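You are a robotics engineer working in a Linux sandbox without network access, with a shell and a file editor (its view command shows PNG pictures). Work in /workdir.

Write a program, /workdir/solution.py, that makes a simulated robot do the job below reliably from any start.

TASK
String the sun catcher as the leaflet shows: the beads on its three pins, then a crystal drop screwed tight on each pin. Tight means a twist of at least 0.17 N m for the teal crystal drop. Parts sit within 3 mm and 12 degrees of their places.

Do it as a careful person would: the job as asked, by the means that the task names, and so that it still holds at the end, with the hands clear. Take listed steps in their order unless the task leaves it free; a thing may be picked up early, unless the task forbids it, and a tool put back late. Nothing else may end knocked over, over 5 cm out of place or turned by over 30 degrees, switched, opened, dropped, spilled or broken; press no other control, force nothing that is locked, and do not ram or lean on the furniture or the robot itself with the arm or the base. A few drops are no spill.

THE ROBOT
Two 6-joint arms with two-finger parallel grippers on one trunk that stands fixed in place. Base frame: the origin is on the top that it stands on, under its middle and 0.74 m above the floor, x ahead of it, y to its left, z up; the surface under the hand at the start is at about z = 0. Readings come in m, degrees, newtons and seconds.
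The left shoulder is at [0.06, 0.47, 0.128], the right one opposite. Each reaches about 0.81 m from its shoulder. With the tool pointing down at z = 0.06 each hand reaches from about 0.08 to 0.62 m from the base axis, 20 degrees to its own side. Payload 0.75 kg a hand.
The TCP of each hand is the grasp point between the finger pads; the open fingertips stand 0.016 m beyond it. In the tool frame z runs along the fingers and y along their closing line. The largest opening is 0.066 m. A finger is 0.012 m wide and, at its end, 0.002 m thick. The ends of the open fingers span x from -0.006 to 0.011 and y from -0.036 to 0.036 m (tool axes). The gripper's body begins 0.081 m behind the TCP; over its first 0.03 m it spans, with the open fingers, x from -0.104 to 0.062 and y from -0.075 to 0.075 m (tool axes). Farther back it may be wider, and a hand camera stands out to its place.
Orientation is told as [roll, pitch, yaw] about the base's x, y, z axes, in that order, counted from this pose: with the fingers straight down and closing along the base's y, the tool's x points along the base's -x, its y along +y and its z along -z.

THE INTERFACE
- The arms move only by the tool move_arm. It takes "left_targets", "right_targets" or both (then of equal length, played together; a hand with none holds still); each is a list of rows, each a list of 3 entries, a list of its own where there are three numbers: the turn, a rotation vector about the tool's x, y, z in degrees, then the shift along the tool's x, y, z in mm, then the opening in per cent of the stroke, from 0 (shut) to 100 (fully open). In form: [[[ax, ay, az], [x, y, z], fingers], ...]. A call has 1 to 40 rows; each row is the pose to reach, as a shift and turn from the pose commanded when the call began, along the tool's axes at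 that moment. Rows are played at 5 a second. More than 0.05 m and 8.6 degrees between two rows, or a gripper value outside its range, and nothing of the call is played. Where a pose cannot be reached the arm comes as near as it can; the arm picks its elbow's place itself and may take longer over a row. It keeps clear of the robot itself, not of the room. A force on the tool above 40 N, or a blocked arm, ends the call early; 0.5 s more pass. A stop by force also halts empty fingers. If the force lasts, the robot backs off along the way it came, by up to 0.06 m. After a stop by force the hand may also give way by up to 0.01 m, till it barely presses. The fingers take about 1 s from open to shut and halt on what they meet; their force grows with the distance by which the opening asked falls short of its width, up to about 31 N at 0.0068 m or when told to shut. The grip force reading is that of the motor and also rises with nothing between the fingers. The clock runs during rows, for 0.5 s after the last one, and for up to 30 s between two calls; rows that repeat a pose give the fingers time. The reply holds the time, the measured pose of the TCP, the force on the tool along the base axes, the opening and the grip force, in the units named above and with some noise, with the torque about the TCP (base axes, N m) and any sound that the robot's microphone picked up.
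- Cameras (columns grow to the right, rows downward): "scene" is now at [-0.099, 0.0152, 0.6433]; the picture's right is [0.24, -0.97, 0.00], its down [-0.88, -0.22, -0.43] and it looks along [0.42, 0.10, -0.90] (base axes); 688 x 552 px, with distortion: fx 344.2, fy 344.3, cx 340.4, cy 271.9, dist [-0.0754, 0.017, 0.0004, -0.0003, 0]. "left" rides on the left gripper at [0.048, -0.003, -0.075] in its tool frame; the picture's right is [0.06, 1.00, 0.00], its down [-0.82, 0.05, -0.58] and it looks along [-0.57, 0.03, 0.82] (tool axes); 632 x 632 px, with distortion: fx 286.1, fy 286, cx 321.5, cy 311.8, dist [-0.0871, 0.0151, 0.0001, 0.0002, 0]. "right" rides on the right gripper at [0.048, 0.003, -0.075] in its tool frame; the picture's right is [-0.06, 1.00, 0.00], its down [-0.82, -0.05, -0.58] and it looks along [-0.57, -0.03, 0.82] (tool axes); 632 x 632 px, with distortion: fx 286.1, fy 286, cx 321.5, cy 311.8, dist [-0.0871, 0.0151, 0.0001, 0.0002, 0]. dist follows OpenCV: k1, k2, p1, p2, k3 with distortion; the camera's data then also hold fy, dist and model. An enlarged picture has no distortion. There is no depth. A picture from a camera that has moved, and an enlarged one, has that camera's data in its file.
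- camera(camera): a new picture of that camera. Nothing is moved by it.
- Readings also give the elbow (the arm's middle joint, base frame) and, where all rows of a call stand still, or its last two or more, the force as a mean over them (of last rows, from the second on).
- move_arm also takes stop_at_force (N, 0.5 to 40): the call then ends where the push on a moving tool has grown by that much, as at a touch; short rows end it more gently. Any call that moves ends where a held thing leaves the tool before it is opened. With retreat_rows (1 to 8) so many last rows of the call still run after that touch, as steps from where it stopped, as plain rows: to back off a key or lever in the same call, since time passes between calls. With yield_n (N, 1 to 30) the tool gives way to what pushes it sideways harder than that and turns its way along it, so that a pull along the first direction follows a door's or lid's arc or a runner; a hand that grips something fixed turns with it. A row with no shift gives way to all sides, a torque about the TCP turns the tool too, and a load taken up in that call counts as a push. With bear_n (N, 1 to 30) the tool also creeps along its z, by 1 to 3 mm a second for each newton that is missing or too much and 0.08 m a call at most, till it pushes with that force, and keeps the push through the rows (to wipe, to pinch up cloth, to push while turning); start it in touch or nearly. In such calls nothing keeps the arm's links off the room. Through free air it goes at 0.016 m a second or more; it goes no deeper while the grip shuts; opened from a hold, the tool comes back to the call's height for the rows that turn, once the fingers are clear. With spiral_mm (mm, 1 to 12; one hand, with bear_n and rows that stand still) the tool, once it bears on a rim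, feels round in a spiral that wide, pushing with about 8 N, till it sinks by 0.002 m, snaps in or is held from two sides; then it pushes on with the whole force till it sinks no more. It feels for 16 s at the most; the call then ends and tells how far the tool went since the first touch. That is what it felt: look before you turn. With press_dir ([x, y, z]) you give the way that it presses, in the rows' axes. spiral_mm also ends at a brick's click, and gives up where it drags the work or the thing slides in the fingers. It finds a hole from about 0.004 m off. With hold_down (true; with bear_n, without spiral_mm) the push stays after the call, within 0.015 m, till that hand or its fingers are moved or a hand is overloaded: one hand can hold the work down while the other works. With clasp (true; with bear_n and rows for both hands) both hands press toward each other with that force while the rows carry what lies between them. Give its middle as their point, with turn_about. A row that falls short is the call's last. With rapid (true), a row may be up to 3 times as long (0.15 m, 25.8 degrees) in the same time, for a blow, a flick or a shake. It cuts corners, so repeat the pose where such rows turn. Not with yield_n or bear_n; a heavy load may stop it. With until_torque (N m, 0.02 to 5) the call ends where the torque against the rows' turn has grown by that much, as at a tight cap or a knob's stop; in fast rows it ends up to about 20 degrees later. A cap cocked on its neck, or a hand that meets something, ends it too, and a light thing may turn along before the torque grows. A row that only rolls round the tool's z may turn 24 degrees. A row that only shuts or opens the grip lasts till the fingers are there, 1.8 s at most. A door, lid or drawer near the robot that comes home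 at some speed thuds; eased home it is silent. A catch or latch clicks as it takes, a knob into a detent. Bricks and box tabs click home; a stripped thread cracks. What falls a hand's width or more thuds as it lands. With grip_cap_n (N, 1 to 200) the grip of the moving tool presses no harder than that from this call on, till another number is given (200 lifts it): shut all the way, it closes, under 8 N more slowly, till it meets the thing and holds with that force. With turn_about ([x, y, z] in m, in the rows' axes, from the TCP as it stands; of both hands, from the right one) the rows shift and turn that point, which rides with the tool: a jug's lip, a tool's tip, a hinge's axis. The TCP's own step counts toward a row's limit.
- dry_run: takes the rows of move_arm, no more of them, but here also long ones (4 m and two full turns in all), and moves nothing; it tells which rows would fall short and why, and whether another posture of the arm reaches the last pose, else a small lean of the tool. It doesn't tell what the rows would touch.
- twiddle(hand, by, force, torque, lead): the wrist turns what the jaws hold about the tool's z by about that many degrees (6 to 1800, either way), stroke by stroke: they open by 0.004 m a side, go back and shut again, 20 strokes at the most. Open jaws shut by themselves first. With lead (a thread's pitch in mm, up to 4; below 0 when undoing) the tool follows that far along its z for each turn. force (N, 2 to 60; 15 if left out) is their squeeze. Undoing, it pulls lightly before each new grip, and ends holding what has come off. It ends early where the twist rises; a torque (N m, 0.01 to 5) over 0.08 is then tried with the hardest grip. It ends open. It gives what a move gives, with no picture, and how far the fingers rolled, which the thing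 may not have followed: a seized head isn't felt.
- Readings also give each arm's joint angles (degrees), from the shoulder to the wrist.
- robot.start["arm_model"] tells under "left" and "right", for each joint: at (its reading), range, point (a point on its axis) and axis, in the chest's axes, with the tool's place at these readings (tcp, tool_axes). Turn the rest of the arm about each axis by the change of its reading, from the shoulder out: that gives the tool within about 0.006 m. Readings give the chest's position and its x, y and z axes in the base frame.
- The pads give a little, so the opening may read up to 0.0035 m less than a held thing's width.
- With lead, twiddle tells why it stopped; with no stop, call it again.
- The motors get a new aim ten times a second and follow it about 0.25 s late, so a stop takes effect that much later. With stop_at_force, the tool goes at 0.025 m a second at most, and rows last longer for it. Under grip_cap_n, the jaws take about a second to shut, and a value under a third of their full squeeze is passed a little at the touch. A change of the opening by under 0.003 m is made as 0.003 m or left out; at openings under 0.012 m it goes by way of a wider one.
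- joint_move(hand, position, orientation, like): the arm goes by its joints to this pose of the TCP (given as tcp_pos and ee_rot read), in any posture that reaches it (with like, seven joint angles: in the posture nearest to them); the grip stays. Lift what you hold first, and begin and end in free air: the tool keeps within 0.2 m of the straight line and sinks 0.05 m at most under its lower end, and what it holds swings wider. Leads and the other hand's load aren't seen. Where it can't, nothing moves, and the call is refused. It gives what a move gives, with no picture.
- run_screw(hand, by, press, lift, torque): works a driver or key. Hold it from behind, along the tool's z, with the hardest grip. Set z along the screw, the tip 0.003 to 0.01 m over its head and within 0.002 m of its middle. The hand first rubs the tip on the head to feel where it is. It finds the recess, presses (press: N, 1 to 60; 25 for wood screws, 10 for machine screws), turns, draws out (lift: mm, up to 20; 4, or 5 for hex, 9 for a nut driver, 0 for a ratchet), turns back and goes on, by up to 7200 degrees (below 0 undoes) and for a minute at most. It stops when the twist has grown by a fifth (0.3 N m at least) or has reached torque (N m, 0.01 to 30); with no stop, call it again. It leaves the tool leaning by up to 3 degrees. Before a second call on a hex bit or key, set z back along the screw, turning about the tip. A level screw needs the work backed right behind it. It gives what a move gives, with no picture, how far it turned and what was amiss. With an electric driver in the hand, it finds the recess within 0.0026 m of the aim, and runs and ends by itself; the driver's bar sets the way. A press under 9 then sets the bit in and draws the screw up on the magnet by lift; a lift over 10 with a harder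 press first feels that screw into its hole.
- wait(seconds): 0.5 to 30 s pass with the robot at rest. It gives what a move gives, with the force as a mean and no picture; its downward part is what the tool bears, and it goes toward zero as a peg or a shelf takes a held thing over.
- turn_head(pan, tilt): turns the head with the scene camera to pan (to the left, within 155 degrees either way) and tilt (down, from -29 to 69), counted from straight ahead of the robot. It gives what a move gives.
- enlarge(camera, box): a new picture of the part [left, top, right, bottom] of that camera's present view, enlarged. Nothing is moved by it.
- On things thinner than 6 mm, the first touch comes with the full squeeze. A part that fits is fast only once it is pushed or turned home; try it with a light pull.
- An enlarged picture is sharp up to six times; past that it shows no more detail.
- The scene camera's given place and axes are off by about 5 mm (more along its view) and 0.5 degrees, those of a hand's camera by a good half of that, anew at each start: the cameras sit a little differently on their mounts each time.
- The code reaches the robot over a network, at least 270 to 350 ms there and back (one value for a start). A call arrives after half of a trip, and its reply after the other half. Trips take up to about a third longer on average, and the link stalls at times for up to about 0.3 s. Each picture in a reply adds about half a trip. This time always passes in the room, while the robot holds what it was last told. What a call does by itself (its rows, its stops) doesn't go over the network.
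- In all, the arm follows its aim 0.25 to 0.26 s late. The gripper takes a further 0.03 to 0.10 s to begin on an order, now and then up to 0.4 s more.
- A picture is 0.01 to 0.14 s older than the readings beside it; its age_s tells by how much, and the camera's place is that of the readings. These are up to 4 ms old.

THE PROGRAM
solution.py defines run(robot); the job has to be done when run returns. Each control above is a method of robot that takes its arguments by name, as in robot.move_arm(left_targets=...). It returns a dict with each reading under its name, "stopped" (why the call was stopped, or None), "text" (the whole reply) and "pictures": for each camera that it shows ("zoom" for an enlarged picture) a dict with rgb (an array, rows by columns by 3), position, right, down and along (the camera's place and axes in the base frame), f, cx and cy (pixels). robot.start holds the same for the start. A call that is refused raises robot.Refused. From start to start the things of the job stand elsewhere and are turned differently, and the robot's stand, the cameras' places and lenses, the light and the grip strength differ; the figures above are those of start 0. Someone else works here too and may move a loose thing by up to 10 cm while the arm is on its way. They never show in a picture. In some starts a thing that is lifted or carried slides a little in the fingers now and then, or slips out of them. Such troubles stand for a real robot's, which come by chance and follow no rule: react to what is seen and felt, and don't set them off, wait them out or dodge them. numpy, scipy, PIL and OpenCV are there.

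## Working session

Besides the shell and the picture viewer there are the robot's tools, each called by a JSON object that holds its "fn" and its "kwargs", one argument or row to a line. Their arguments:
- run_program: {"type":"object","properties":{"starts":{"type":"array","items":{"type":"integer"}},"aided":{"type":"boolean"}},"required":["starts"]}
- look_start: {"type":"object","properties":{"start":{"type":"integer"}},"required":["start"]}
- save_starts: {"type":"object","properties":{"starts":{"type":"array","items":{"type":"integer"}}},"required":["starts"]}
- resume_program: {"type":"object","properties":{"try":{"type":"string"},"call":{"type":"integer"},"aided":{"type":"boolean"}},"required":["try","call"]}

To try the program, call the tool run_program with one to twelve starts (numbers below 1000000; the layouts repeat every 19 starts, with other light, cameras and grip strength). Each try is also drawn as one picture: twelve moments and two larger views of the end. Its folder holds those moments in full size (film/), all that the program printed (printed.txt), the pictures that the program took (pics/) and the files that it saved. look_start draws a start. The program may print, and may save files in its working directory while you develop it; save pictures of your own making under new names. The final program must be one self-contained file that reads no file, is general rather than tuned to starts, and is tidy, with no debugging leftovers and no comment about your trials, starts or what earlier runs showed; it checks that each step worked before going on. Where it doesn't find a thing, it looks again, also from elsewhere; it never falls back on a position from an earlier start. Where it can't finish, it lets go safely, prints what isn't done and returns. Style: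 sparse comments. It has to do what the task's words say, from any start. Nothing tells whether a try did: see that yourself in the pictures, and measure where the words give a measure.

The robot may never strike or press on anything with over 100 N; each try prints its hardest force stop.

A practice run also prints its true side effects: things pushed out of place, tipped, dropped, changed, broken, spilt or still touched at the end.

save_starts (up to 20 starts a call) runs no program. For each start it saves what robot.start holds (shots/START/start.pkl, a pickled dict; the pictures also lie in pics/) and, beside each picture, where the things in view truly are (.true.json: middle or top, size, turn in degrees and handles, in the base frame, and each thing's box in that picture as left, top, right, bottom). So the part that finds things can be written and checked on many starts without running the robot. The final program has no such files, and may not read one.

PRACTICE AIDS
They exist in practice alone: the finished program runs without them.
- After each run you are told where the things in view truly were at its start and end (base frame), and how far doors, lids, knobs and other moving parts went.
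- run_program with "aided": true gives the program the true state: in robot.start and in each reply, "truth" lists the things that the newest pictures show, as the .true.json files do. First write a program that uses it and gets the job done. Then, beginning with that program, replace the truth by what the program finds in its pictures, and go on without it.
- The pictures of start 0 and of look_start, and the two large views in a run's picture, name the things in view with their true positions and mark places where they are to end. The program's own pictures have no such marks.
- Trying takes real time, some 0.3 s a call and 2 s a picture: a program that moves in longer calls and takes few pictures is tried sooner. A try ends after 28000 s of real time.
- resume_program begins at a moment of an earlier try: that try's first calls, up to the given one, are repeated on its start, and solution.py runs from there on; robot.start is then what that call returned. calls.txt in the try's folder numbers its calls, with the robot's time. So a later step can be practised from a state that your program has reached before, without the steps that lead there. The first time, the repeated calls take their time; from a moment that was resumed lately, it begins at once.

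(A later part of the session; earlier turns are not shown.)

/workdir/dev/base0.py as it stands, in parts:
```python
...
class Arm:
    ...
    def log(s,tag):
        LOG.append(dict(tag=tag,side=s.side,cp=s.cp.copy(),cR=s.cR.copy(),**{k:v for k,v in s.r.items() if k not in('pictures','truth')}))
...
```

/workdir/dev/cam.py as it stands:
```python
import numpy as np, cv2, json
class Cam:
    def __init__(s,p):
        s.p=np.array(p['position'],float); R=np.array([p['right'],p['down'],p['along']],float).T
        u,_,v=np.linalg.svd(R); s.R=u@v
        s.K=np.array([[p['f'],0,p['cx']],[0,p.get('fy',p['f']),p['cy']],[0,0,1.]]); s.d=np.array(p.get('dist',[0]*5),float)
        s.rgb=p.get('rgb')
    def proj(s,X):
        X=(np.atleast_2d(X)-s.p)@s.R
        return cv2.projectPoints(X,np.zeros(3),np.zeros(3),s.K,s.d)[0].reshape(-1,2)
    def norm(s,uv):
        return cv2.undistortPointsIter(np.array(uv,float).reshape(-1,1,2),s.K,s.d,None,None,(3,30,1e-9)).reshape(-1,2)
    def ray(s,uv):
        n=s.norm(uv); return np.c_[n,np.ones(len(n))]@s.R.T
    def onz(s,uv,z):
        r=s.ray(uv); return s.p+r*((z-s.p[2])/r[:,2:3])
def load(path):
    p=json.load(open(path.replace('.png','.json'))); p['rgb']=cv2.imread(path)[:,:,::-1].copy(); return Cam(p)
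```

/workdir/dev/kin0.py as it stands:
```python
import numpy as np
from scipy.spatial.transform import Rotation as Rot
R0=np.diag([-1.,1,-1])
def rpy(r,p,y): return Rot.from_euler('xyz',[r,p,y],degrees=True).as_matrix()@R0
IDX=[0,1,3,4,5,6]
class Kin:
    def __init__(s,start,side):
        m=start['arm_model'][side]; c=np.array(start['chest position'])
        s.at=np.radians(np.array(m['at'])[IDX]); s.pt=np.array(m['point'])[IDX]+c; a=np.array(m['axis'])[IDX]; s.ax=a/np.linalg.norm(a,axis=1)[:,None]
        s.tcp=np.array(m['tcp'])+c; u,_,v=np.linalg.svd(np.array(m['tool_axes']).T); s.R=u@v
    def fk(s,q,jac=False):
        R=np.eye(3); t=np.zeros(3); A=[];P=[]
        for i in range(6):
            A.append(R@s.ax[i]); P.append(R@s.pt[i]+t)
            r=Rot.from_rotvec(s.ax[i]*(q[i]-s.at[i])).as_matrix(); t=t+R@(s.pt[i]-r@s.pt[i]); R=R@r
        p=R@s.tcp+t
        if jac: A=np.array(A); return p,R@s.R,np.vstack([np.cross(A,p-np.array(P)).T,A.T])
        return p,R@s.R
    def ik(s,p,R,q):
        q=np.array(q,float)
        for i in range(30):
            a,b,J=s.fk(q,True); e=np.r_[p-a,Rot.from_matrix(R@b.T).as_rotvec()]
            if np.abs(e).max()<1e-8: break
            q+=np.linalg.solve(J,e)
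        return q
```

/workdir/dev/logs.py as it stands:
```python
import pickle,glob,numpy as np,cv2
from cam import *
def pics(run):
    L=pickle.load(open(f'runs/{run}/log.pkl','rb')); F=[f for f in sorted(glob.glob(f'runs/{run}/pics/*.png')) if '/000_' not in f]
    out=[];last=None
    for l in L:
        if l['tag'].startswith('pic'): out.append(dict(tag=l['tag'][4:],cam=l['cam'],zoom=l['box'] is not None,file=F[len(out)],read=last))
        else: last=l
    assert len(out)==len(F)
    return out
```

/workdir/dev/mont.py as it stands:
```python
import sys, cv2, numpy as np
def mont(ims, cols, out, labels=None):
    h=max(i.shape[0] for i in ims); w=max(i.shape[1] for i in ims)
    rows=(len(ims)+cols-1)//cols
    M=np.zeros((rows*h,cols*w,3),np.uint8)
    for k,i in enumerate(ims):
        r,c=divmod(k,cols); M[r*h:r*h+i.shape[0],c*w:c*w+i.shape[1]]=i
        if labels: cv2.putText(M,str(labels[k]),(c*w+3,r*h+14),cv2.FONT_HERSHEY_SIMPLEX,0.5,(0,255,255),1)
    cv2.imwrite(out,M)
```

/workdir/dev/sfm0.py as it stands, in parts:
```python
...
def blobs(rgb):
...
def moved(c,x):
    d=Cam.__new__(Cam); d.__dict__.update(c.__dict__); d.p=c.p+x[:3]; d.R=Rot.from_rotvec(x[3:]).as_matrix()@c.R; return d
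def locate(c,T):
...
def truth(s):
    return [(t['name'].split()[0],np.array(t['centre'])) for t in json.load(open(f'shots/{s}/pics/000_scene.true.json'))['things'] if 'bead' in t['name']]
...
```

View /workdir/view/a.png

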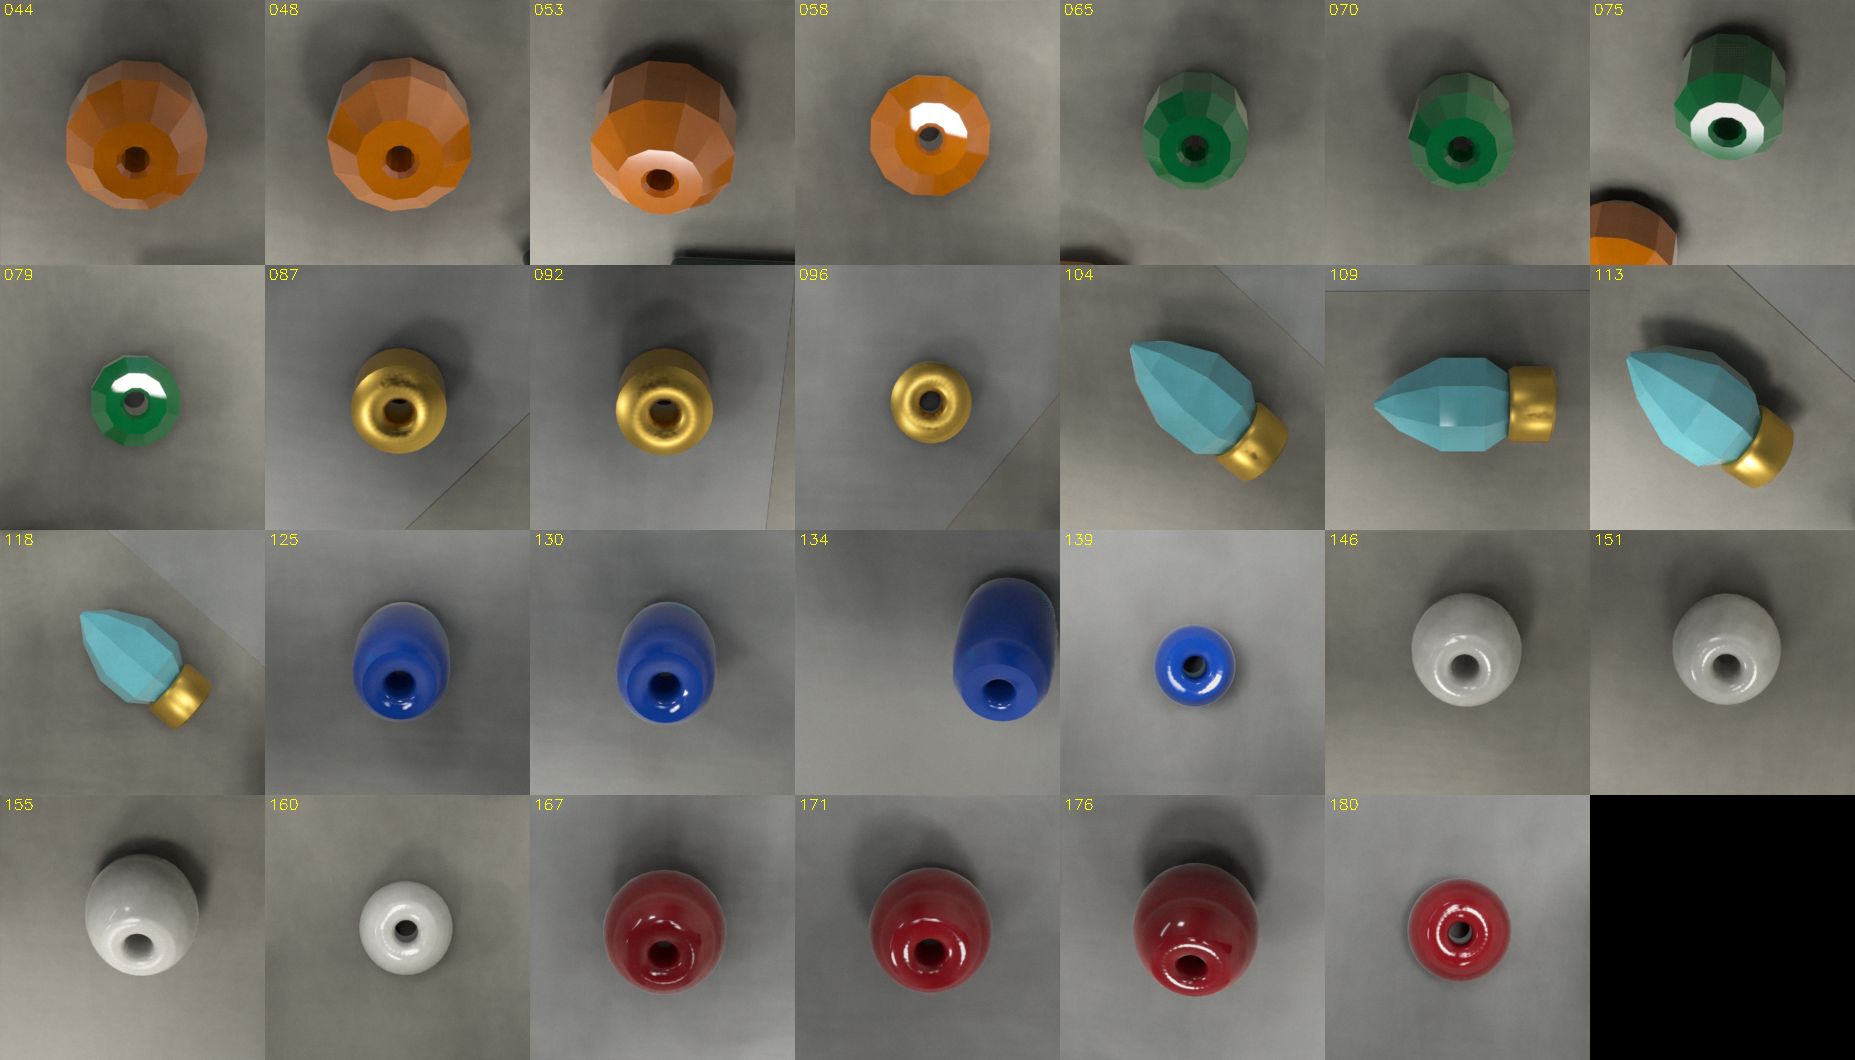

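View /workdir/view/b.png

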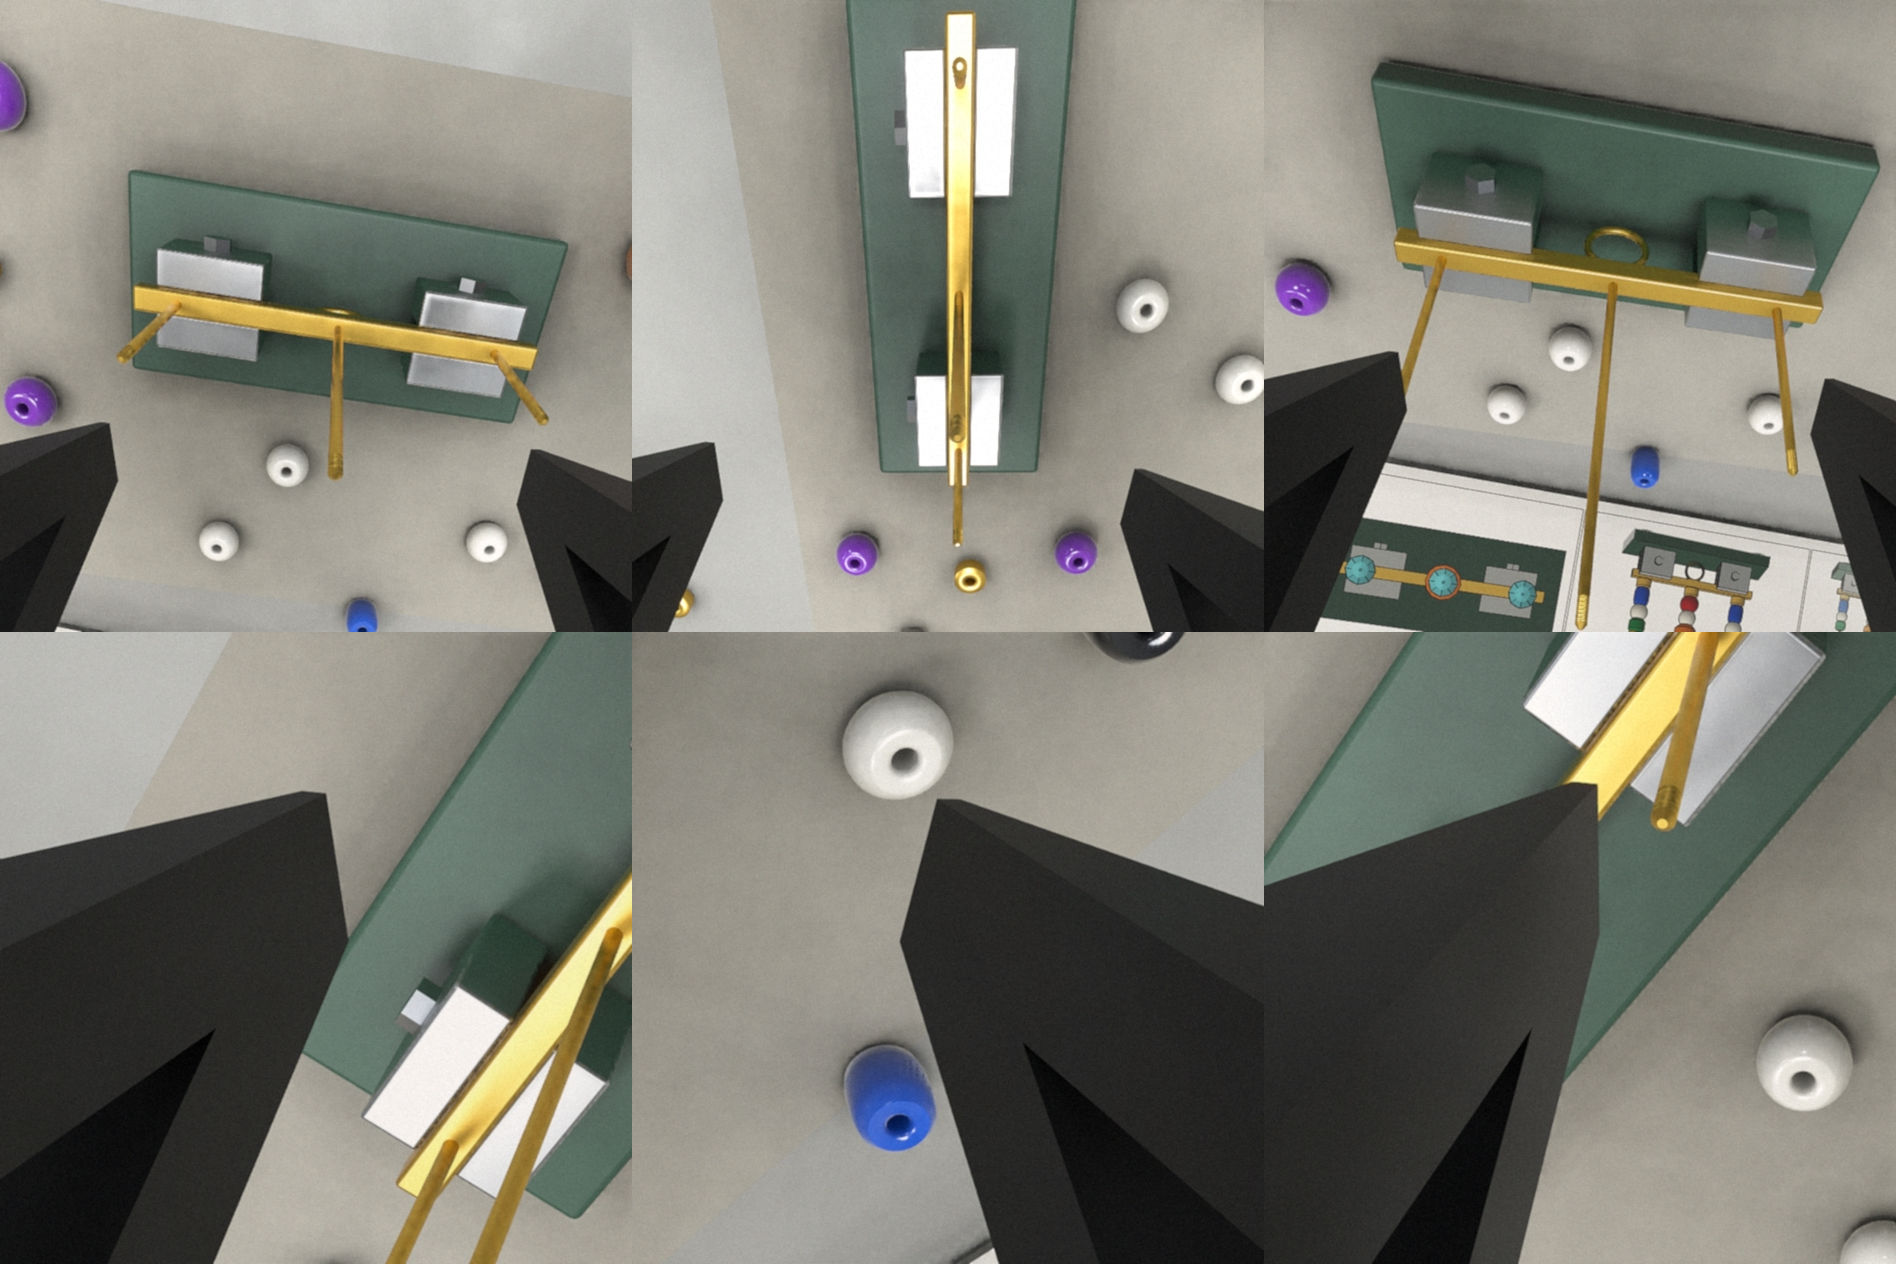

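```bash
cd /workdir
cat > dev/cal0.py <<'E'
import sys; sys.path.insert(0,'dev')
from sfm0 import *; from logs import pics
np.set_printoptions(suppress=True,linewidth=200,precision=2)
T=truth(1); S=pickle.load(open('shots/1/start.pkl','rb')); P=np.array([t[1] for t in T])
for side in ('left','right'):
    K=Kin(S,side); D=[]
    for run in ('004_start1','005_start1'):
      for p in pics(run):
        if p['zoom'] or p['cam']!=side or p['tag'] not in('','rand','stand'): continue
        c=load(p['file'])
        try: x,n,e=locate(c,T)
        except Exception: continue
        if n<7 or e>0.9: continue
        r=p['read']; pp=np.array(r[side+'_tcp_pos']); RR=rpy(*r[side+'_ee_rot'])
        if not D: cm=(RR.T@(c.p-pp),RR.T@c.R)
        RR=c.R@cm[1].T
        q=K.ik(pp,RR,np.radians(np.array(r[side+'_joint angles'])[IDX]))
        B=blobs(c.rgb); U=np.array([b[1:3] for b in B]); d=np.linalg.norm(moved(c,x).proj(P)[:,None]-U[None],axis=2); ok=d.min(1)<2.5
        D.append((c,q,np.nonzero(ok)[0],U[d.argmin(1)][ok],x,p['file']))
    def feats(q):
        p,R,J=K.fk(q,True); g=J[2]; return g
    for mode in (0,1,2):
        def cam(y,c,q):
            dq=y[:6].copy()
            if mode>=1: dq=dq+y[12:18]*feats(q)
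            if mode>=2: dq=dq+y[18:24]*np.tanh(feats(q)/0.02)
            p0,R0_=K.fk(q); p,R=K.fk(q+dq)
            d=moved(c,np.zeros(6)); d.p=p+R@(R0_.T@(c.p-p0)+y[6:9]); d.R=R@Rot.from_rotvec(y[9:12]).as_matrix()@R0_.T@c.R; return d
        def res(y):
            dP=np.c_[y[24:].reshape(-1,2),np.zeros(len(P))]
            return np.r_[np.concatenate([(cam(y,c,q).proj((P+dP)[i])-u).ravel() for c,q,i,u,x,f in D]),y[:6]*10,y[6:9]*200,y[9:12]*100,y[12:24]*5,y[24:]*3000]
        r=least_squares(res,np.zeros(24+2*len(P)),loss='soft_l1',f_scale=0.7,x_scale=0.01); y=r.x
        print(side,len(D),mode,'rms',np.sqrt(np.mean(r.fun**2)).round(2),'off',np.degrees(y[:6]),'cam',y[6:9]*1000,np.degrees(y[9:12]),'comp',np.degrees(y[12:18]),'bl',np.degrees(y[18:24]))
        if mode==0: pickle.dump(y,open(f'dev/y_{side}.pkl','wb'))
    print(np.array([np.sqrt(np.mean((cam(y,c,q).proj(P[i])-u)**2)) for c,q,i,u,x,f in D]))
E
python3 dev/cal0.py
```

```text
left 38 0 rms 0.77 off [-1.02  0.19  0.42  3.09 -0.49  3.77] cam [ 2.79  3.54 -3.59] [ 0.62 -0.37 -0.04] comp [-0.  0. -0. -0. -0.  0.] bl [ 0. -0. -0.  0. -0. -0.]
left 38 1 rms 0.71 off [-1.05 -0.87  1.13  3.09 -0.63  3.73] cam [ 2.    2.73 -2.58] [ 0.49 -0.23 -0.04] comp [ 0.   -1.6   1.17 -1.8  -1.06 -0.1 ] bl [-0.  0. -0. -0.  0.  0.]
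left 38 2 rms 0.7 off [-1.04 -0.17  0.21  3.09 -0.62  3.74] cam [ 1.99  2.72 -2.62] [ 0.49 -0.23 -0.04] comp [-0.   -1.64  0.92 -3.    1.1  -0.08] bl [ 0.    0.7  -0.83  0.06 -0.07 -4.5 ]
[0.97 0.79 0.65 0.75 0.65 0.78 0.77 1.01 1.27 1.06 0.79 0.83 1.37 0.84 0.74 1.04 0.76 0.79 0.76 0.65 0.96 1.1  0.88 0.63 1.12 0.67 1.22 0.94 0.88 0.52 1.14 0.95 0.81 0.77 1.41 0.64 1.41 0.82]
right 9 0 rms 0.79 off [-1.33 -0.51  0.57  4.37 -0.56 -7.15] cam [ 3.48  0.42 -1.93] [-0.11 -0.48 -0.04] comp [ 0.  0. -0.  0.  0.  0.] bl [-0.  0.  0. -0. -0. -0.]
right 9 1 rms 0.75 off [-1.3  -1.32  1.82  4.31 -0.69 -7.11] cam [ 2.29  0.83 -0.88] [-0.02 -0.3  -0.04] comp [-0.   -1.08  3.26 -2.14 -3.94 -0.03] bl [ 0. -0.  0. -0. -0.  0.]
right 9 2 rms 0.73 off [-1.31 -0.28  0.32  4.38 -0.7  -7.13] cam [ 2.22  0.51 -1.07] [ 0.   -0.25 -0.04] comp [  0.    -1.21   2.58 -10.32  -6.28  -0.03] bl [ 0.    1.11 -1.31  0.29  0.18 -1.58]
[0.95 1.14 0.78 0.7  0.92 1.07 0.78 0.82 0.85]
```

```bash
cd /workdir; python3 - <<'E'
import sys; sys.path.insert(0,'dev')
from logs import *; from mont import *
ims=[];g=[]
for n in (125,146,167,65,87,109):
    im=cv2.imread('runs/005_start1/pics/%03d_zoom.png'%n)[130:490,130:490] if n!=109 else cv2.imread('runs/005_start1/pics/%03d_zoom.png'%n)[150:510,230:590]
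    f=cv2.GaussianBlur(np.log(im.astype('f4')+20),(0,0),1.2)
    l=f.mean(2,keepdims=True); f=np.concatenate([l,(f-l)*1.5],2)
    G=np.sqrt((cv2.Sobel(f,-1,1,0)**2+cv2.Sobel(f,-1,0,1)**2).sum(2))/8
    ims.append(im[20:340,20:340]); g.append(cv2.cvtColor(np.clip(np.sqrt(G[20:340,20:340]/0.1)*255,0,255).astype('u1'),cv2.COLOR_GRAY2BGR))
mont(ims+g,6,'view/a.png')
E
cat runs/005_start1/pics/125_zoom.json; python3 -c "
import pickle
L=pickle.load(open('/workdir/runs/005_start1/log.pkl','rb'))
for l in [l for l in L if l.get('box')][5:10]: print(l['box'],l['data']['f'],l['data']['cx'],l['data']['cy'])"
```

```text
{"position": [0.1984, 0.4414, 0.1231], "right": [-0.0512, 0.9987, -0.0015], "down": [0.8101, 0.0424, 0.5849], "along": [0.5841, 0.0287, -0.8111], "f": 1689.8, "cx": 279.9, "cy": 683.9, "age_s": 0.115}[176, 107, 436, 367] 652.3 355.0 501.3
[179, 182, 439, 442] 667.7 347.4 315.5
[173, 222, 278, 327] 1645.1 882.5 538.1
[359, 232, 464, 337] 1659.2 -218.0 479.5
[209, 224, 314, 329] 1682.4 675.9 528.6
```

View /workdir/view/a.png

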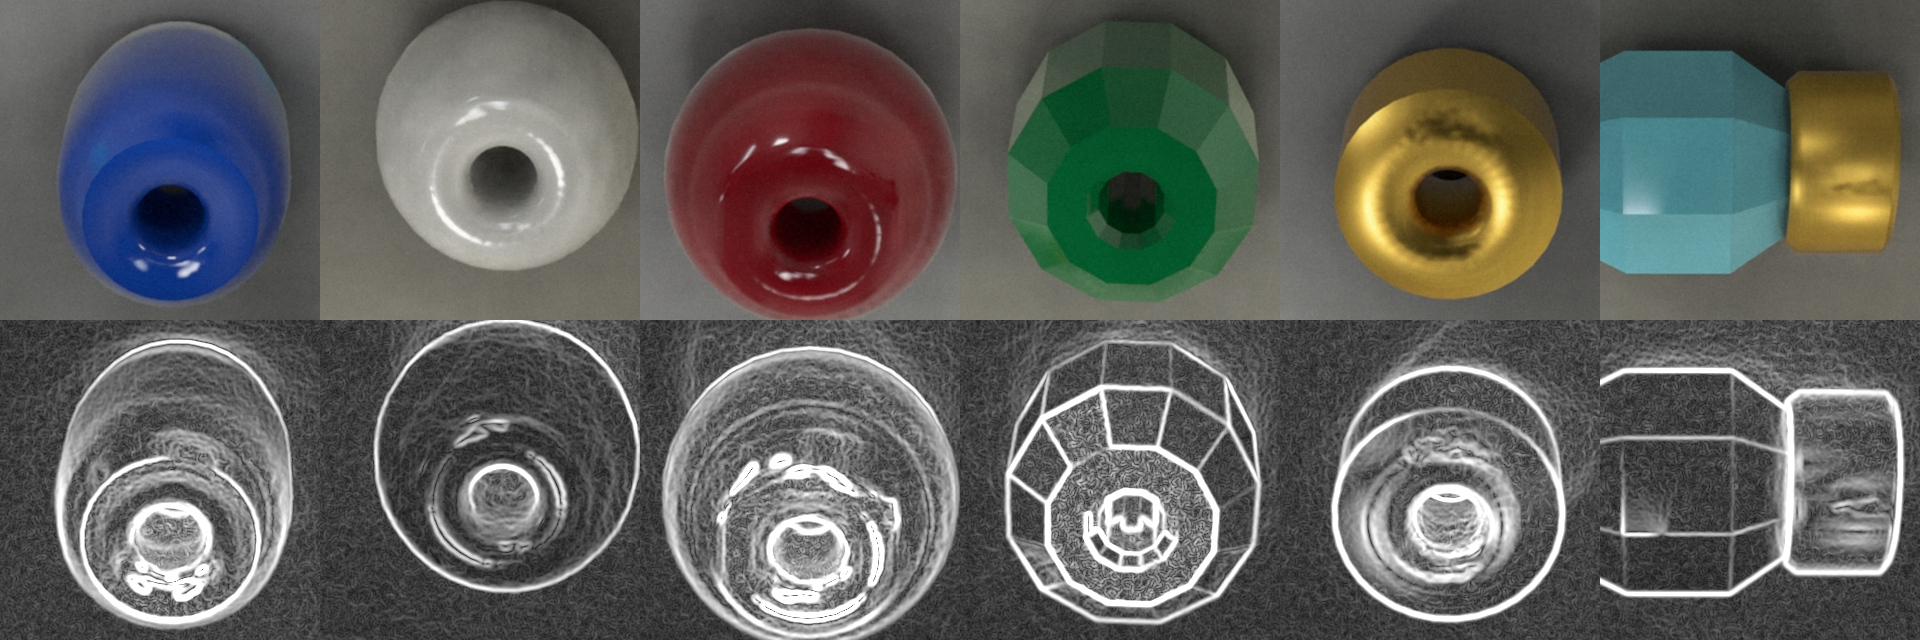

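```bash
cd /workdir; mkdir -p src; cat > src/a_geom.py <<'E'
"""Strings the sun catcher. Lengths are in mm, angles in radians unless named otherwise."""
import cv2
import numpy as np
from scipy.optimize import least_squares
from scipy.spatial import ConvexHull
from scipy.spatial.transform import Rotation

DEG = np.pi / 180
UP = np.array([0.0, 0.0, 1.0])
DOWNWARD = np.diag([-1.0, 1.0, -1.0])


# ---------------------------------------------------------------- geometry

def turn(vector):
    return cv2.Rodrigues(np.asarray(vector, float))[0]


def turn_of(matrix):
    return Rotation.from_matrix(matrix).as_rotvec()


def frame(rotation=None, origin=(0, 0, 0)):
    pose = np.eye(4)
    if rotation is not None:
        pose[:3, :3] = rotation
    pose[:3, 3] = origin
    return pose


def inverse(pose):
    return frame(pose[:3, :3].T, -pose[:3, :3].T @ pose[:3, 3])


def carry(pose, points):
    return np.asarray(points, float) @ pose[:3, :3].T + pose[:3, 3]


def shifted(pose, shift):
    return frame(pose[:3, :3], pose[:3, 3] + shift)


def nudged(pose, step):
    return frame(turn(step[3:]) @ pose[:3, :3], pose[:3, 3] + step[:3])


def gap(pose, other):
    """The step that nudges other to pose."""
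    return np.r_[pose[:3, 3] - other[:3, 3], turn_of(pose[:3, :3] @ other[:3, :3].T)]


def unit(vector):
    return vector / np.linalg.norm(vector, axis=-1, keepdims=True)


def angle(a, b):
    return np.arctan2(np.linalg.norm(np.cross(a, b)), np.dot(a, b))


def swing(a, b):
    """The least rotation that takes direction a to direction b."""
    axis = np.cross(a, b)
    if np.linalg.norm(axis) < 1e-9:
        axis = np.cross(a, [0.3, 0.5, 0.8])
    return turn(unit(axis) * angle(a, b))


def squared(matrix):
    u, _, v = np.linalg.svd(np.asarray(matrix, float))
    return u @ v


def pointing_down(yaw, lean=0.0):
    """Tool orientation; a positive lean tips the hand's camera side toward the table."""
    return turn([0, 0, yaw]) @ turn([0, -lean, 0]) @ DOWNWARD


E
cat > src/b_fit.py <<'E'
# ---------------------------------------------------------------- fitting shapes to pictures

class View:
    """A picture and its lens. Points are given in the camera's frame."""

    def __init__(self, picture):
        self.rgb = np.asarray(picture["rgb"])
        self.focal = np.array([picture["f"], picture.get("fy", picture["f"])], float)
        self.centre = np.array([picture["cx"], picture["cy"]], float)
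        self.dist = np.array(picture.get("dist", np.zeros(5)), float)
        axes = np.array([picture["right"], picture["down"], picture["along"]]).T
        self.told = frame(squared(axes), 1000 * np.array(picture["position"]))
        self.size = np.array(self.rgb.shape[1::-1])
        self._tones = None

    def _bend(self, flat):
        k1, k2, p1, p2, k3 = self.dist
        x, y = flat[..., 0], flat[..., 1]
        r = x * x + y * y
        gain = 1 + r * (k1 + r * (k2 + r * k3))
        return np.stack([x * gain + 2 * p1 * x * y + p2 * (r + 2 * x * x),
                         y * gain + p1 * (r + 2 * y * y) + 2 * p2 * x * y], -1)

    def project(self, points):
        points = np.asarray(points, float)
        flat = points[..., :2] / np.maximum(points[..., 2:], 1e-3)
        return self._bend(np.clip(flat, -3, 3)) * self.focal + self.centre

    def rays(self, pixels):
        bent = (np.asarray(pixels, float) - self.centre) / self.focal
        flat = bent.copy()
        for _ in range(12):
            flat += bent - self._bend(flat)
        return np.concatenate([flat, np.ones_like(flat[..., :1])], -1)

    def shows(self, pixels, margin=0):
        return np.all((pixels >= margin) & (pixels <= self.size - 1 - margin), -1)

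    def tones(self):
        if self._tones is None:
            logs = cv2.GaussianBlur(np.log(self.rgb.astype(np.float32) + 25), (0, 0), 0.9)
            light = logs.mean(2, keepdims=True)
            self._tones = np.concatenate([light, 1.3 * (logs - light)], 2)
        return self._tones


def sample(image, pixels):
    pixels = np.asarray(pixels, np.float32)
    return cv2.remap(image, pixels[..., 0], pixels[..., 1], cv2.INTER_LINEAR,
                     borderMode=cv2.BORDER_REPLICATE)


class Solid:
    """A convex body. Edges sharper than crease show as lines, the others only in outline."""

    def __init__(self, points, crease=np.pi):
        self.points = np.asarray(points, float)
        hull = ConvexHull(self.points)
        self.planes = np.unique(hull.equations.round(6), axis=0)
        face, corner = np.nonzero(hull.neighbors > np.arange(len(hull.simplices))[:, None])
        ends = np.stack([hull.simplices[face, (corner + k) % 3] for k in (1, 2)], 1)
        normals = np.stack([hull.equations[face, :3], hull.equations[hull.neighbors[face, corner], :3]], 1)
        bend = np.arccos(np.clip((normals[:, 0] * normals[:, 1]).sum(1), -1, 1))
        real = bend > 0.01
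        self.ends, self.normals, self.sharp = self.points[ends[real]], normals[real], bend[real] > crease

    def with_lines(self, ends, normals):
        self.ends = np.concatenate([self.ends, ends])
        self.normals = np.concatenate([self.normals, np.stack([normals, normals], 1)])
        self.sharp = np.concatenate([self.sharp, np.ones(len(ends), bool)])
        return self

    def edges(self, eye):
        facing = (self.normals * (eye - self.ends.mean(1))[:, None]).sum(2) > 0
        outline = facing[:, 0] != facing[:, 1]
        seen = outline | (self.sharp & facing.any(1))
        return self.ends[seen], outline[seen]

    def hides(self, eye, points, margin=0.0):
        """Which points lie behind or in this body, seen from eye."""
        normals = self.planes[:, :3]
        room = margin - self.planes[:, 3] - normals @ eye
        rate = (points - eye) @ normals.T
        reach = room / np.where(np.abs(rate) < 1e-9, 1e-9, rate)
        enter = np.where(rate < 0, reach, 0).max(1)
        return enter < np.minimum(np.where(rate >= 0, reach, np.inf).min(1), 1)


def ring(radius, height, sides, phase=0.0):
    a = phase + np.arange(sides) * 2 * np.pi / sides
    return np.stack([radius * np.cos(a), radius * np.sin(a), np.full(sides, float(height))], 1)


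def lathe(profile, sides):
    return np.concatenate([ring(r, z, sides) for r, z in profile])


def block(low, high, bevel=0.0):
    low, high = np.array(low, float), np.array(high, float)
    signs = np.array([[x, y, z] for x in (-1, 1) for y in (-1, 1) for z in (-1, 1)])
    core = (low + high) / 2 + signs * ((high - low) / 2 - bevel)
    if not bevel:
        return core
    ways = np.vstack([np.eye(3), (1 - np.eye(3)) / np.sqrt(2)])
    return np.concatenate([core + bevel * signs * way for way in ways])


def edge_points(view, solids, pose, spacing, covers=(), keep=None):
    """Points along the visible edges (in the shape's frame), their pixels, normals and kind."""
    eye = inverse(pose)[:3, 3]
    found = []
    for solid in solids:
        ends, outline = solid.edges(eye)
        pixels = view.project(carry(pose, ends))
        length = np.linalg.norm(pixels[:, 1] - pixels[:, 0], axis=1)
        total = np.cumsum(length)
        at = np.arange(spacing / 2, total[-1], max(spacing, total[-1] / 1500))
        edge = np.searchsorted(total, at)
        along = ends[edge, 1] - ends[edge, 0]
        points = ends[edge, 1] - along * ((total[edge] - at) / length[edge])[:, None]
        free = np.ones(len(points), bool)
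        for other in solids:
            if other is not solid:
                free &= ~other.hides(eye, points + 0.4 * unit(eye - points), 0.05)
        found.append((points[free], unit(along[free]), outline[edge][free]))
    points, along, outline = (np.concatenate(part) for part in zip(*found))
    seen = carry(pose, points)
    pixels = view.project(seen)
    free = view.shows(pixels, 4) & (seen[:, 2] > 5)
    for solid, place, margin in covers:
        back = inverse(place)
        free &= ~solid.hides(back[:3, 3], carry(back, seen), margin)
    if keep is not None:
        free &= keep(seen)
    way = unit(view.project(carry(pose, points[free] + 0.01 * along[free])) - pixels[free])
    return points[free], pixels[free], way[:, ::-1] * [1, -1], outline[free]


def edge_strength(view, pixels, normals, reach):
    """How much of a sharp edge lies at each whole step along the normals."""
    steps = np.arange(-reach - 5, reach + 6)
    line = pixels[:, None] + normals[:, None] * steps[:, None]
    side = normals[:, None, ::-1] * [1, -1]
    tones = sum(sample(view.tones(), line + k * side) for k in (-2, -1, 0, 1, 2)) / 5
    slope = (tones[:, 2:] - tones[:, :-2]) / 2
    strength = np.linalg.norm(slope, axis=2)
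    return np.maximum(strength[:, 4:-4] - np.minimum(strength[:, :-8], strength[:, 8:]), 0)


def pixel_rates(view, pose, points, normals):
    """How far each edge point moves along its normal for each part of a nudge."""
    arms = points @ pose[:3, :3].T
    seen = arms + pose[:3, 3]
    base = view.project(seen)
    rate = np.stack([((view.project(seen + 0.01 * e) - base) * normals).sum(1) for e in np.eye(3)], 1) / 0.01
    return np.hstack([rate, np.cross(arms, rate)])


def saturated(strength):
    return strength ** 2 / (strength ** 2 + 0.012 ** 2)


def slide(view, solids, pose, reach, depth=0.0, **hidden):
    """The best of the poses within reach pixels and a share depth of the distance, and its score."""
    points, pixels, normals, _ = edge_points(view, solids, pose, 6, **hidden)
    if len(points) < 12:
        return pose, 0.0
    rates = pixel_rates(view, pose, points, normals)[:, :3]
    origin = pose[:3, 3]
    stride = max(1.5, reach / 12)
    spread = np.abs(rates @ origin).max() * depth
    far = int(1.5 * reach + spread + 3)
    table = cv2.GaussianBlur(saturated(edge_strength(view, pixels, normals, far)), (0, 0), 0.6 * stride, sigmaY=0.01)
    across = np.linspace(-reach, reach, 2 * int(reach / stride) + 1) * origin[2] / view.focal[0]
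    deeper = np.linspace(-depth, depth, 2 * int(spread / stride) + 1) if spread >= stride else [0.0]
    u, v, d = (g.ravel() for g in np.meshgrid(across, across, deeper))
    steps = np.c_[u, v, 0 * u] + d[:, None] * origin
    index = np.clip(np.rint(steps @ rates.T).astype(int) + far, 0, 2 * far)
    score = table[np.arange(len(points)), index].mean(1)
    return shifted(pose, steps[score.argmax()]), float(score.max())


class Fit:
    """Pulls a shape's pose onto the edges of a picture, held to prior by the weights."""

    def __init__(self, view, solids, pose, weights, prior=None, windows=(5, 3, 2, 1.5), **hidden):
        prior = pose if prior is None else prior
        self.pose, self.share, self.count, self.information = pose, 0.0, 0, weights
        for window in windows:
            points, pixels, normals, outline = edge_points(view, solids, self.pose, 4, **hidden)
            if len(points) < 20:
                self.share = 0.0
                return
            reach = int(2.5 * window) + 2
            strength = edge_strength(view, pixels, normals, reach)
            offsets = np.arange(-reach, reach + 1)
            peak = np.zeros_like(strength)
            inner = strength[:, 1:-1]
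            peak[:, 1:-1] = saturated(inner) * (inner >= strength[:, :-2]) * (inner > strength[:, 2:])
            rates = pixel_rates(view, self.pose, points, normals)
            away, step, rows = gap(self.pose, prior), np.zeros(6), np.arange(len(points))
            for _ in range(4):
                moved = rates @ step
                best = (peak * np.exp(-0.5 * ((offsets - moved[:, None]) / window) ** 2)).argmax(1)
                best = np.clip(best, 1, 2 * reach - 1)
                a, b, c = (strength[rows, best + k] for k in (-1, 0, 1))
                target = offsets[best] + np.clip(0.5 * (a - c) / np.minimum(a - 2 * b + c, -1e-9), -0.5, 0.5)
                trust = peak[rows, best] / (1 + ((target - moved) / (0.5 * window)) ** 2)
                self.information = rates.T @ (rates * trust[:, None]) / 2 + weights
                step = np.linalg.solve(self.information, rates.T @ (trust * target) / 2 - weights @ away)
            self.pose = nudged(self.pose, step)
        misfit = target - rates @ step
        good = (np.abs(misfit) < 1.2) & (peak[rows, best] > 0.25)
        self.count = int(good.sum())
        self.share = float(good[outline].mean()) if outline.any() else 0.0
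        self.edges = points, pixels + normals * target[:, None], normals, good, misfit


E
cat > dev/lib.py <<'E'
import glob,sys,json,pickle
sys.path.insert(0,'/workdir/dev')
def _load(g,upto='z'):
    for f in sorted(glob.glob('/workdir/src/*.py')):
        if f.split('/')[-1][0]<=upto: exec(compile(open(f).read(),f,'exec'),g)
_load(globals())
np.set_printoptions(suppress=True,linewidth=200,precision=2)
from mont import mont
def lv(path):
    p=json.load(open(path.replace('.png','.json'))); p['rgb']=cv2.imread(path)[:,:,::-1].copy(); return View(p)
def drawfit(view,fit=None,solids=None,pose=None,s=1,**hidden):
    im=cv2.resize(view.rgb[:,:,::-1],None,fx=s,fy=s,interpolation=cv2.INTER_CUBIC).copy()
    def dot(p,c): cv2.circle(im,(int(((p[0]+.5)*s-.5)*16),int(((p[1]+.5)*s-.5)*16)),12,c,-1,cv2.LINE_AA,4)
    if solids is not None:
        for p in edge_points(view,solids,pose,4,**hidden)[1]: dot(p,(255,0,255))
    if fit is not None and hasattr(fit,'edges'):
        P,_,_,good,_=fit.edges
        for p,g in zip(view.project(carry(fit.pose,P)),good): dot(p,(0,255,0) if g else (0,0,255))
    return im
E
cat > dev/shape0.py <<'E'
from lib import *
import kin0, logs
S=pickle.load(open('shots/1/start.pkl','rb')); K=kin0.Kin(S,'left'); y=pickle.load(open('dev/y_left.pkl','rb'))
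def truecam(p,v):
    r=p['read']; q=K.ik(np.array(r['left_tcp_pos']),kin0.rpy(*r['left_ee_rot']),np.radians(np.array(r['left_joint angles'])[kin0.IDX]))
    p0,R0=K.fk(q); p1,R1=K.fk(q+y[:6])
    return frame(R1@turn(y[9:12])@R0.T@v.told[:3,:3],1000*(p1+R1@(R0.T@(v.told[:3,3]/1000-p0)+y[6:9])))
def refine(make,par,data,free,prior=0.05,iters=4,W=None,win=(3,2,1.5)):
    """data: list of dict(view,pose,W,hidden). Joint fit of shape parameters."""
    par=dict(par)
    for it in range(iters):
        sol=make(par); H=np.eye(len(free))*prior; g=np.zeros(len(free)); mis=[]
        alt=[make({**par,k:par[k]+0.02}) for k in free]
        for d in data:
            f=Fit(d['view'],sol,d['pose'],d['W'],prior=d.get('prior'),windows=win,**d.get('hidden',{})); d['pose']=f.pose; d['fit']=f
            if f.share==0: continue
            P,pix,n,good,m=f.edges; ok=np.abs(m)<2.5; w=ok/(1+(m/0.8)**2)*np.where(good,1,0.4)
            A=np.concatenate([s.ends for s in sol]); a=A[:,0]; e=A[:,1]-a
            t=np.clip(((P[:,None]-a)*e).sum(2)/(e*e).sum(1),0,1); k=np.linalg.norm(a+t[...,None]*e-P[:,None],axis=2).argmin(1); t=t[np.arange(len(P)),k]
            J=pixel_rates(d['view'],f.pose,P,n); B=[]
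            from scipy.spatial import cKDTree
            for s2 in alt:
                V0=np.concatenate([s.allp if hasattr(s,'allp') else s.points for s in sol]); V1=np.concatenate([s.allp if hasattr(s,'allp') else s.points for s in s2]); tr=cKDTree(V0); D=(V1-V0)/0.02
                dP=D[tr.query(A[k,0])[1]]*(1-t[:,None])+D[tr.query(A[k,1])[1]]*t[:,None]
                B.append((J[:,:3]*(dP@f.pose[:3,:3].T)).sum(1))
            B=np.array(B).T; Hp=J.T@(J*w[:,None])/2+d['W']; X=J.T@(B*w[:,None])/2
            pr=d.get('prior'); gp=J.T@(w*m)/2-(d['W']@gap(f.pose,pr) if pr is not None else 0)
            H+=B.T@(B*w[:,None])/2-X.T@np.linalg.solve(Hp,X); g+=B.T@(w*m)/2-X.T@np.linalg.solve(Hp,gp); mis.append(m[good])
        st=np.linalg.solve(H,g)
        for k,x in zip(free,st): par[k]+=x
    print({k:round(float(v),2) for k,v in par.items()},'sd',np.sqrt(np.diag(np.linalg.inv(H))),'rms %.2f'%np.concatenate(mis).std(),'share',np.array([d['fit'].share for d in data]))
    return par
E
cat > dev/stand0.py <<'E'
from shape0 import *
def make(p):
    out=[Solid(block([p['px']-p['pw'],-p['pl'],0],[p['px']+p['pw'],p['pl'],p['ph']],p['pb']))]
    for s in (-1,1):
        out.append(Solid(block([-p['bw'],s*p['by']-p['bl'],p['ph']-1],[p['bw'],s*p['by']+p['bl'],p['bh']],0.5)))
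    out.append(Solid(block([-p['rw'],-p['rl'],p['r0']],[p['rw'],p['rl'],p['r1']],0.4)))
    for yy,h in ((-p['py'],p['h0']),(0,p['h1']),(p['py'],p['h0'])):
        out.append(Solid(lathe([(p['pr'],p['r1']-0.3),(p['pr'],h-p['tc']),(p['tr'],h)],16)+[0,yy,0]))
    return out
par=dict(px=0,pw=35,pl=75,ph=10,pb=1.2,bw=15,by=41,bl=17,bh=35,rw=4,rl=64,r0=34,r1=40,py=50,h0=106,h1=157,pr=1.5,tc=1,tr=0.8)
if __name__=='__main__':
    P=[p for p in logs.pics('005_start1') if p['zoom'] and p['tag']=='stand']
    ims=[]
    for p in P[:3]+P[5:6]:
        v=lv(p['file']); C=truecam(p,v); ims.append(drawfit(v,None,make(par),inverse(C)@frame(None,[233,104,0])))
    mont(ims,2,'view/a.png')
E
python3 dev/stand0.py
```

```text
(no output)
```

View /workdir/view/a.png

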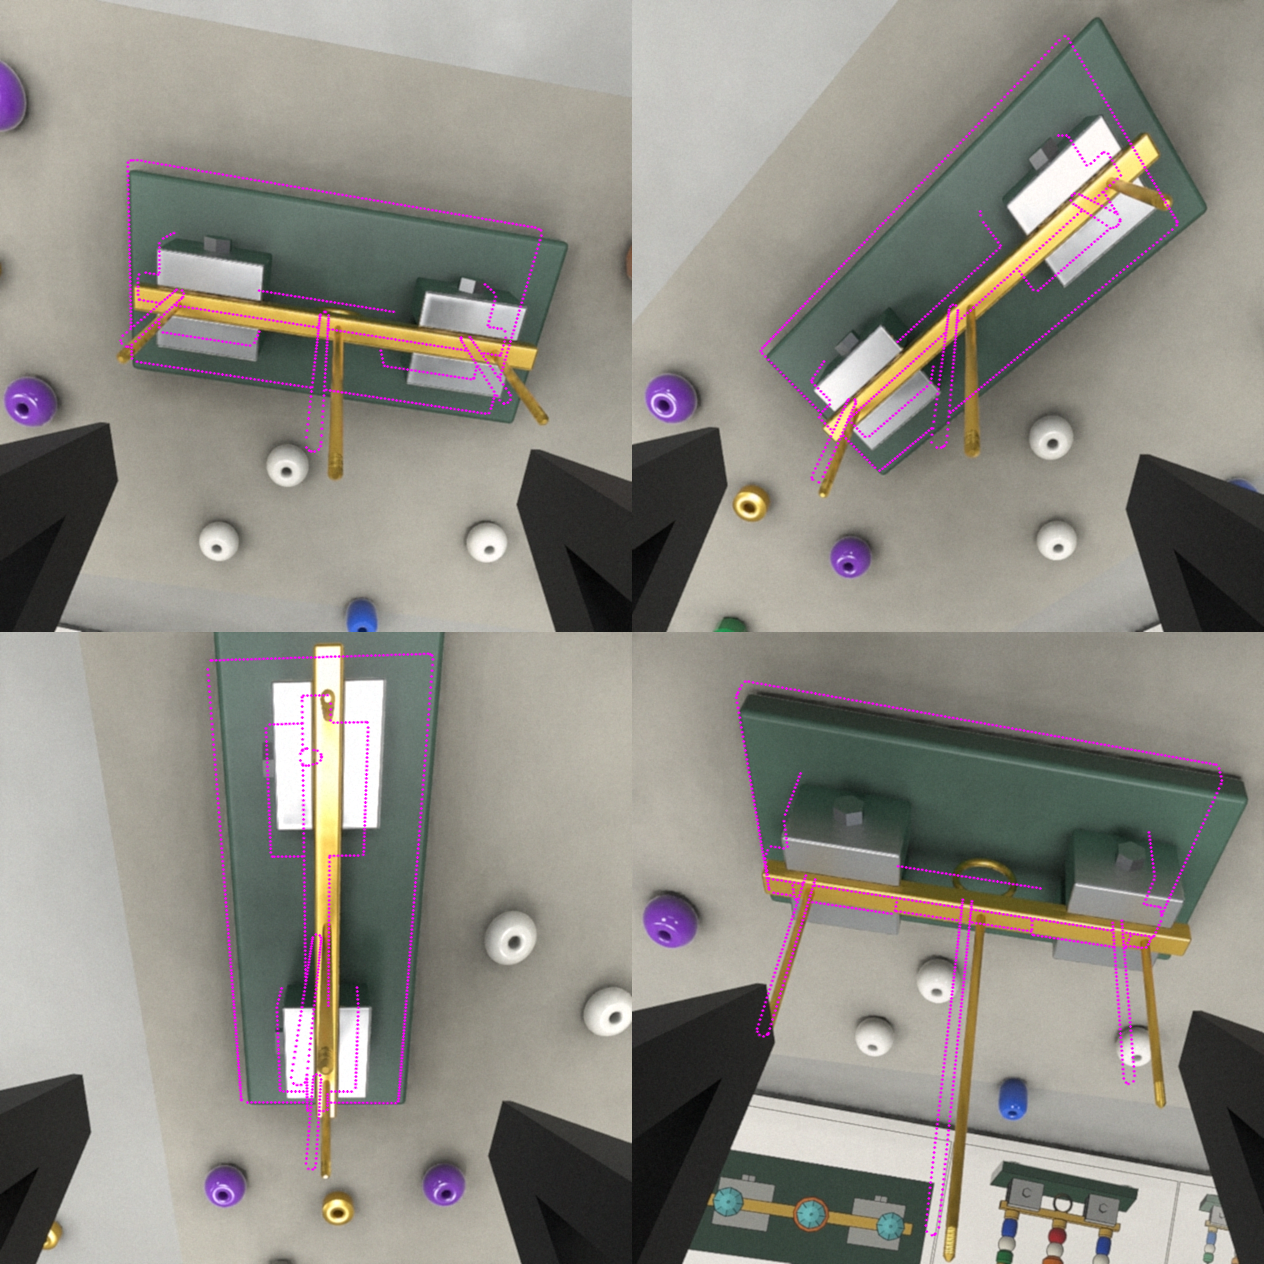

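```bash
cd /workdir; cat > dev/stand1.py <<'E'
from stand0 import *
par.update(pl=80,py=55,rl=70,by=45,bl=18,bw=16,h0=108,h1=160,bh=34,r0=34,r1=40)
P=[p for p in logs.pics('005_start1') if p['zoom'] and p['tag']=='stand']
D=[]
for p in P:
    v=lv(p['file']); C=truecam(p,v); T=inverse(C)@frame(None,[235.5,109,0]); T1,s=slide(v,make(par),T,10,0.0)
    D.append(dict(view=v,pose=T1,prior=T,W=np.diag([1/3**2]*3+[1/0.01**2]*3),C=C))
allp=['px','pw','ph','bw','by','bl','bh','rw','rl','r0','r1','py','h0','h1','pr']
par=refine(make,par,D,allp,prior=1,iters=4,win=(6,4,3))
par=refine(make,par,D,allp+['pb','tc','tr'],prior=0.5,iters=6)
for d in D: print(gap(d['C']@d['pose'],np.eye(4))*[1,1,1,57.3,57.3,57.3])
mont([drawfit(d['view'],d['fit']) for d in D[:6]],3,'view/a.png')
pickle.dump(par,open('dev/stand_par.pkl','wb'))
E
time python3 dev/stand1.py
```

```text
{'px': -0.09, 'pw': 34.88, 'pl': 80.0, 'ph': 10.39, 'pb': 1.2, 'bw': 15.98, 'by': 45.15, 'bl': 17.71, 'bh': 36.8, 'rw': 4.07, 'rl': 69.65, 'r0': 35.48, 'r1': 42.23, 'py': 55.13, 'h0': 109.23, 'h1': 160.23, 'pr': 1.4, 'tc': 1.0, 'tr': 0.8} sd [0.03 0.02 0.22 0.04 0.05 0.03 0.26 0.03 0.08 0.17 0.15 0.07 0.24 0.23 0.01] rms 0.42 share [0.83 0.92 0.83 0.92 0.92 0.86 0.84]
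{'px': -0.08, 'pw': 34.88, 'pl': 80.0, 'ph': 11.66, 'pb': 2.18, 'bw': 15.9, 'by': 45.11, 'bl': 17.68, 'bh': 37.77, 'rw': 4.01, 'rl': 69.5, 'r0': 36.12, 'r1': 42.95, 'py': 55.03, 'h0': 109.29, 'h1': 160.37, 'pr': 1.39, 'tc': 0.57, 'tr': 1.06} sd [0.03 0.02 0.32 0.04 0.05 0.03 0.25 0.03 0.08 0.2  0.18 0.08 0.39 0.35 0.01 0.19 0.37 0.38] rms 0.40 share [0.85 0.92 0.83 0.94 0.91 0.86 0.85]
[235.69 109.49   0.89   0.23   0.11   0.12]
[235.69 109.07   0.97   0.04   0.5    0.06]
[235.99 108.4    0.64   0.15   0.8    0.05]
[235.58 108.22   1.1    0.39   0.91   0.08]
[235.69 109.04   1.06   0.06   0.62   0.09]
[235.89 109.35   0.64   0.26   0.22   0.1 ]
[235.14 109.32   0.4    0.08   0.66   0.14]
real	0m5.478s
user	0m5.296s
sys	0m0.344s
```

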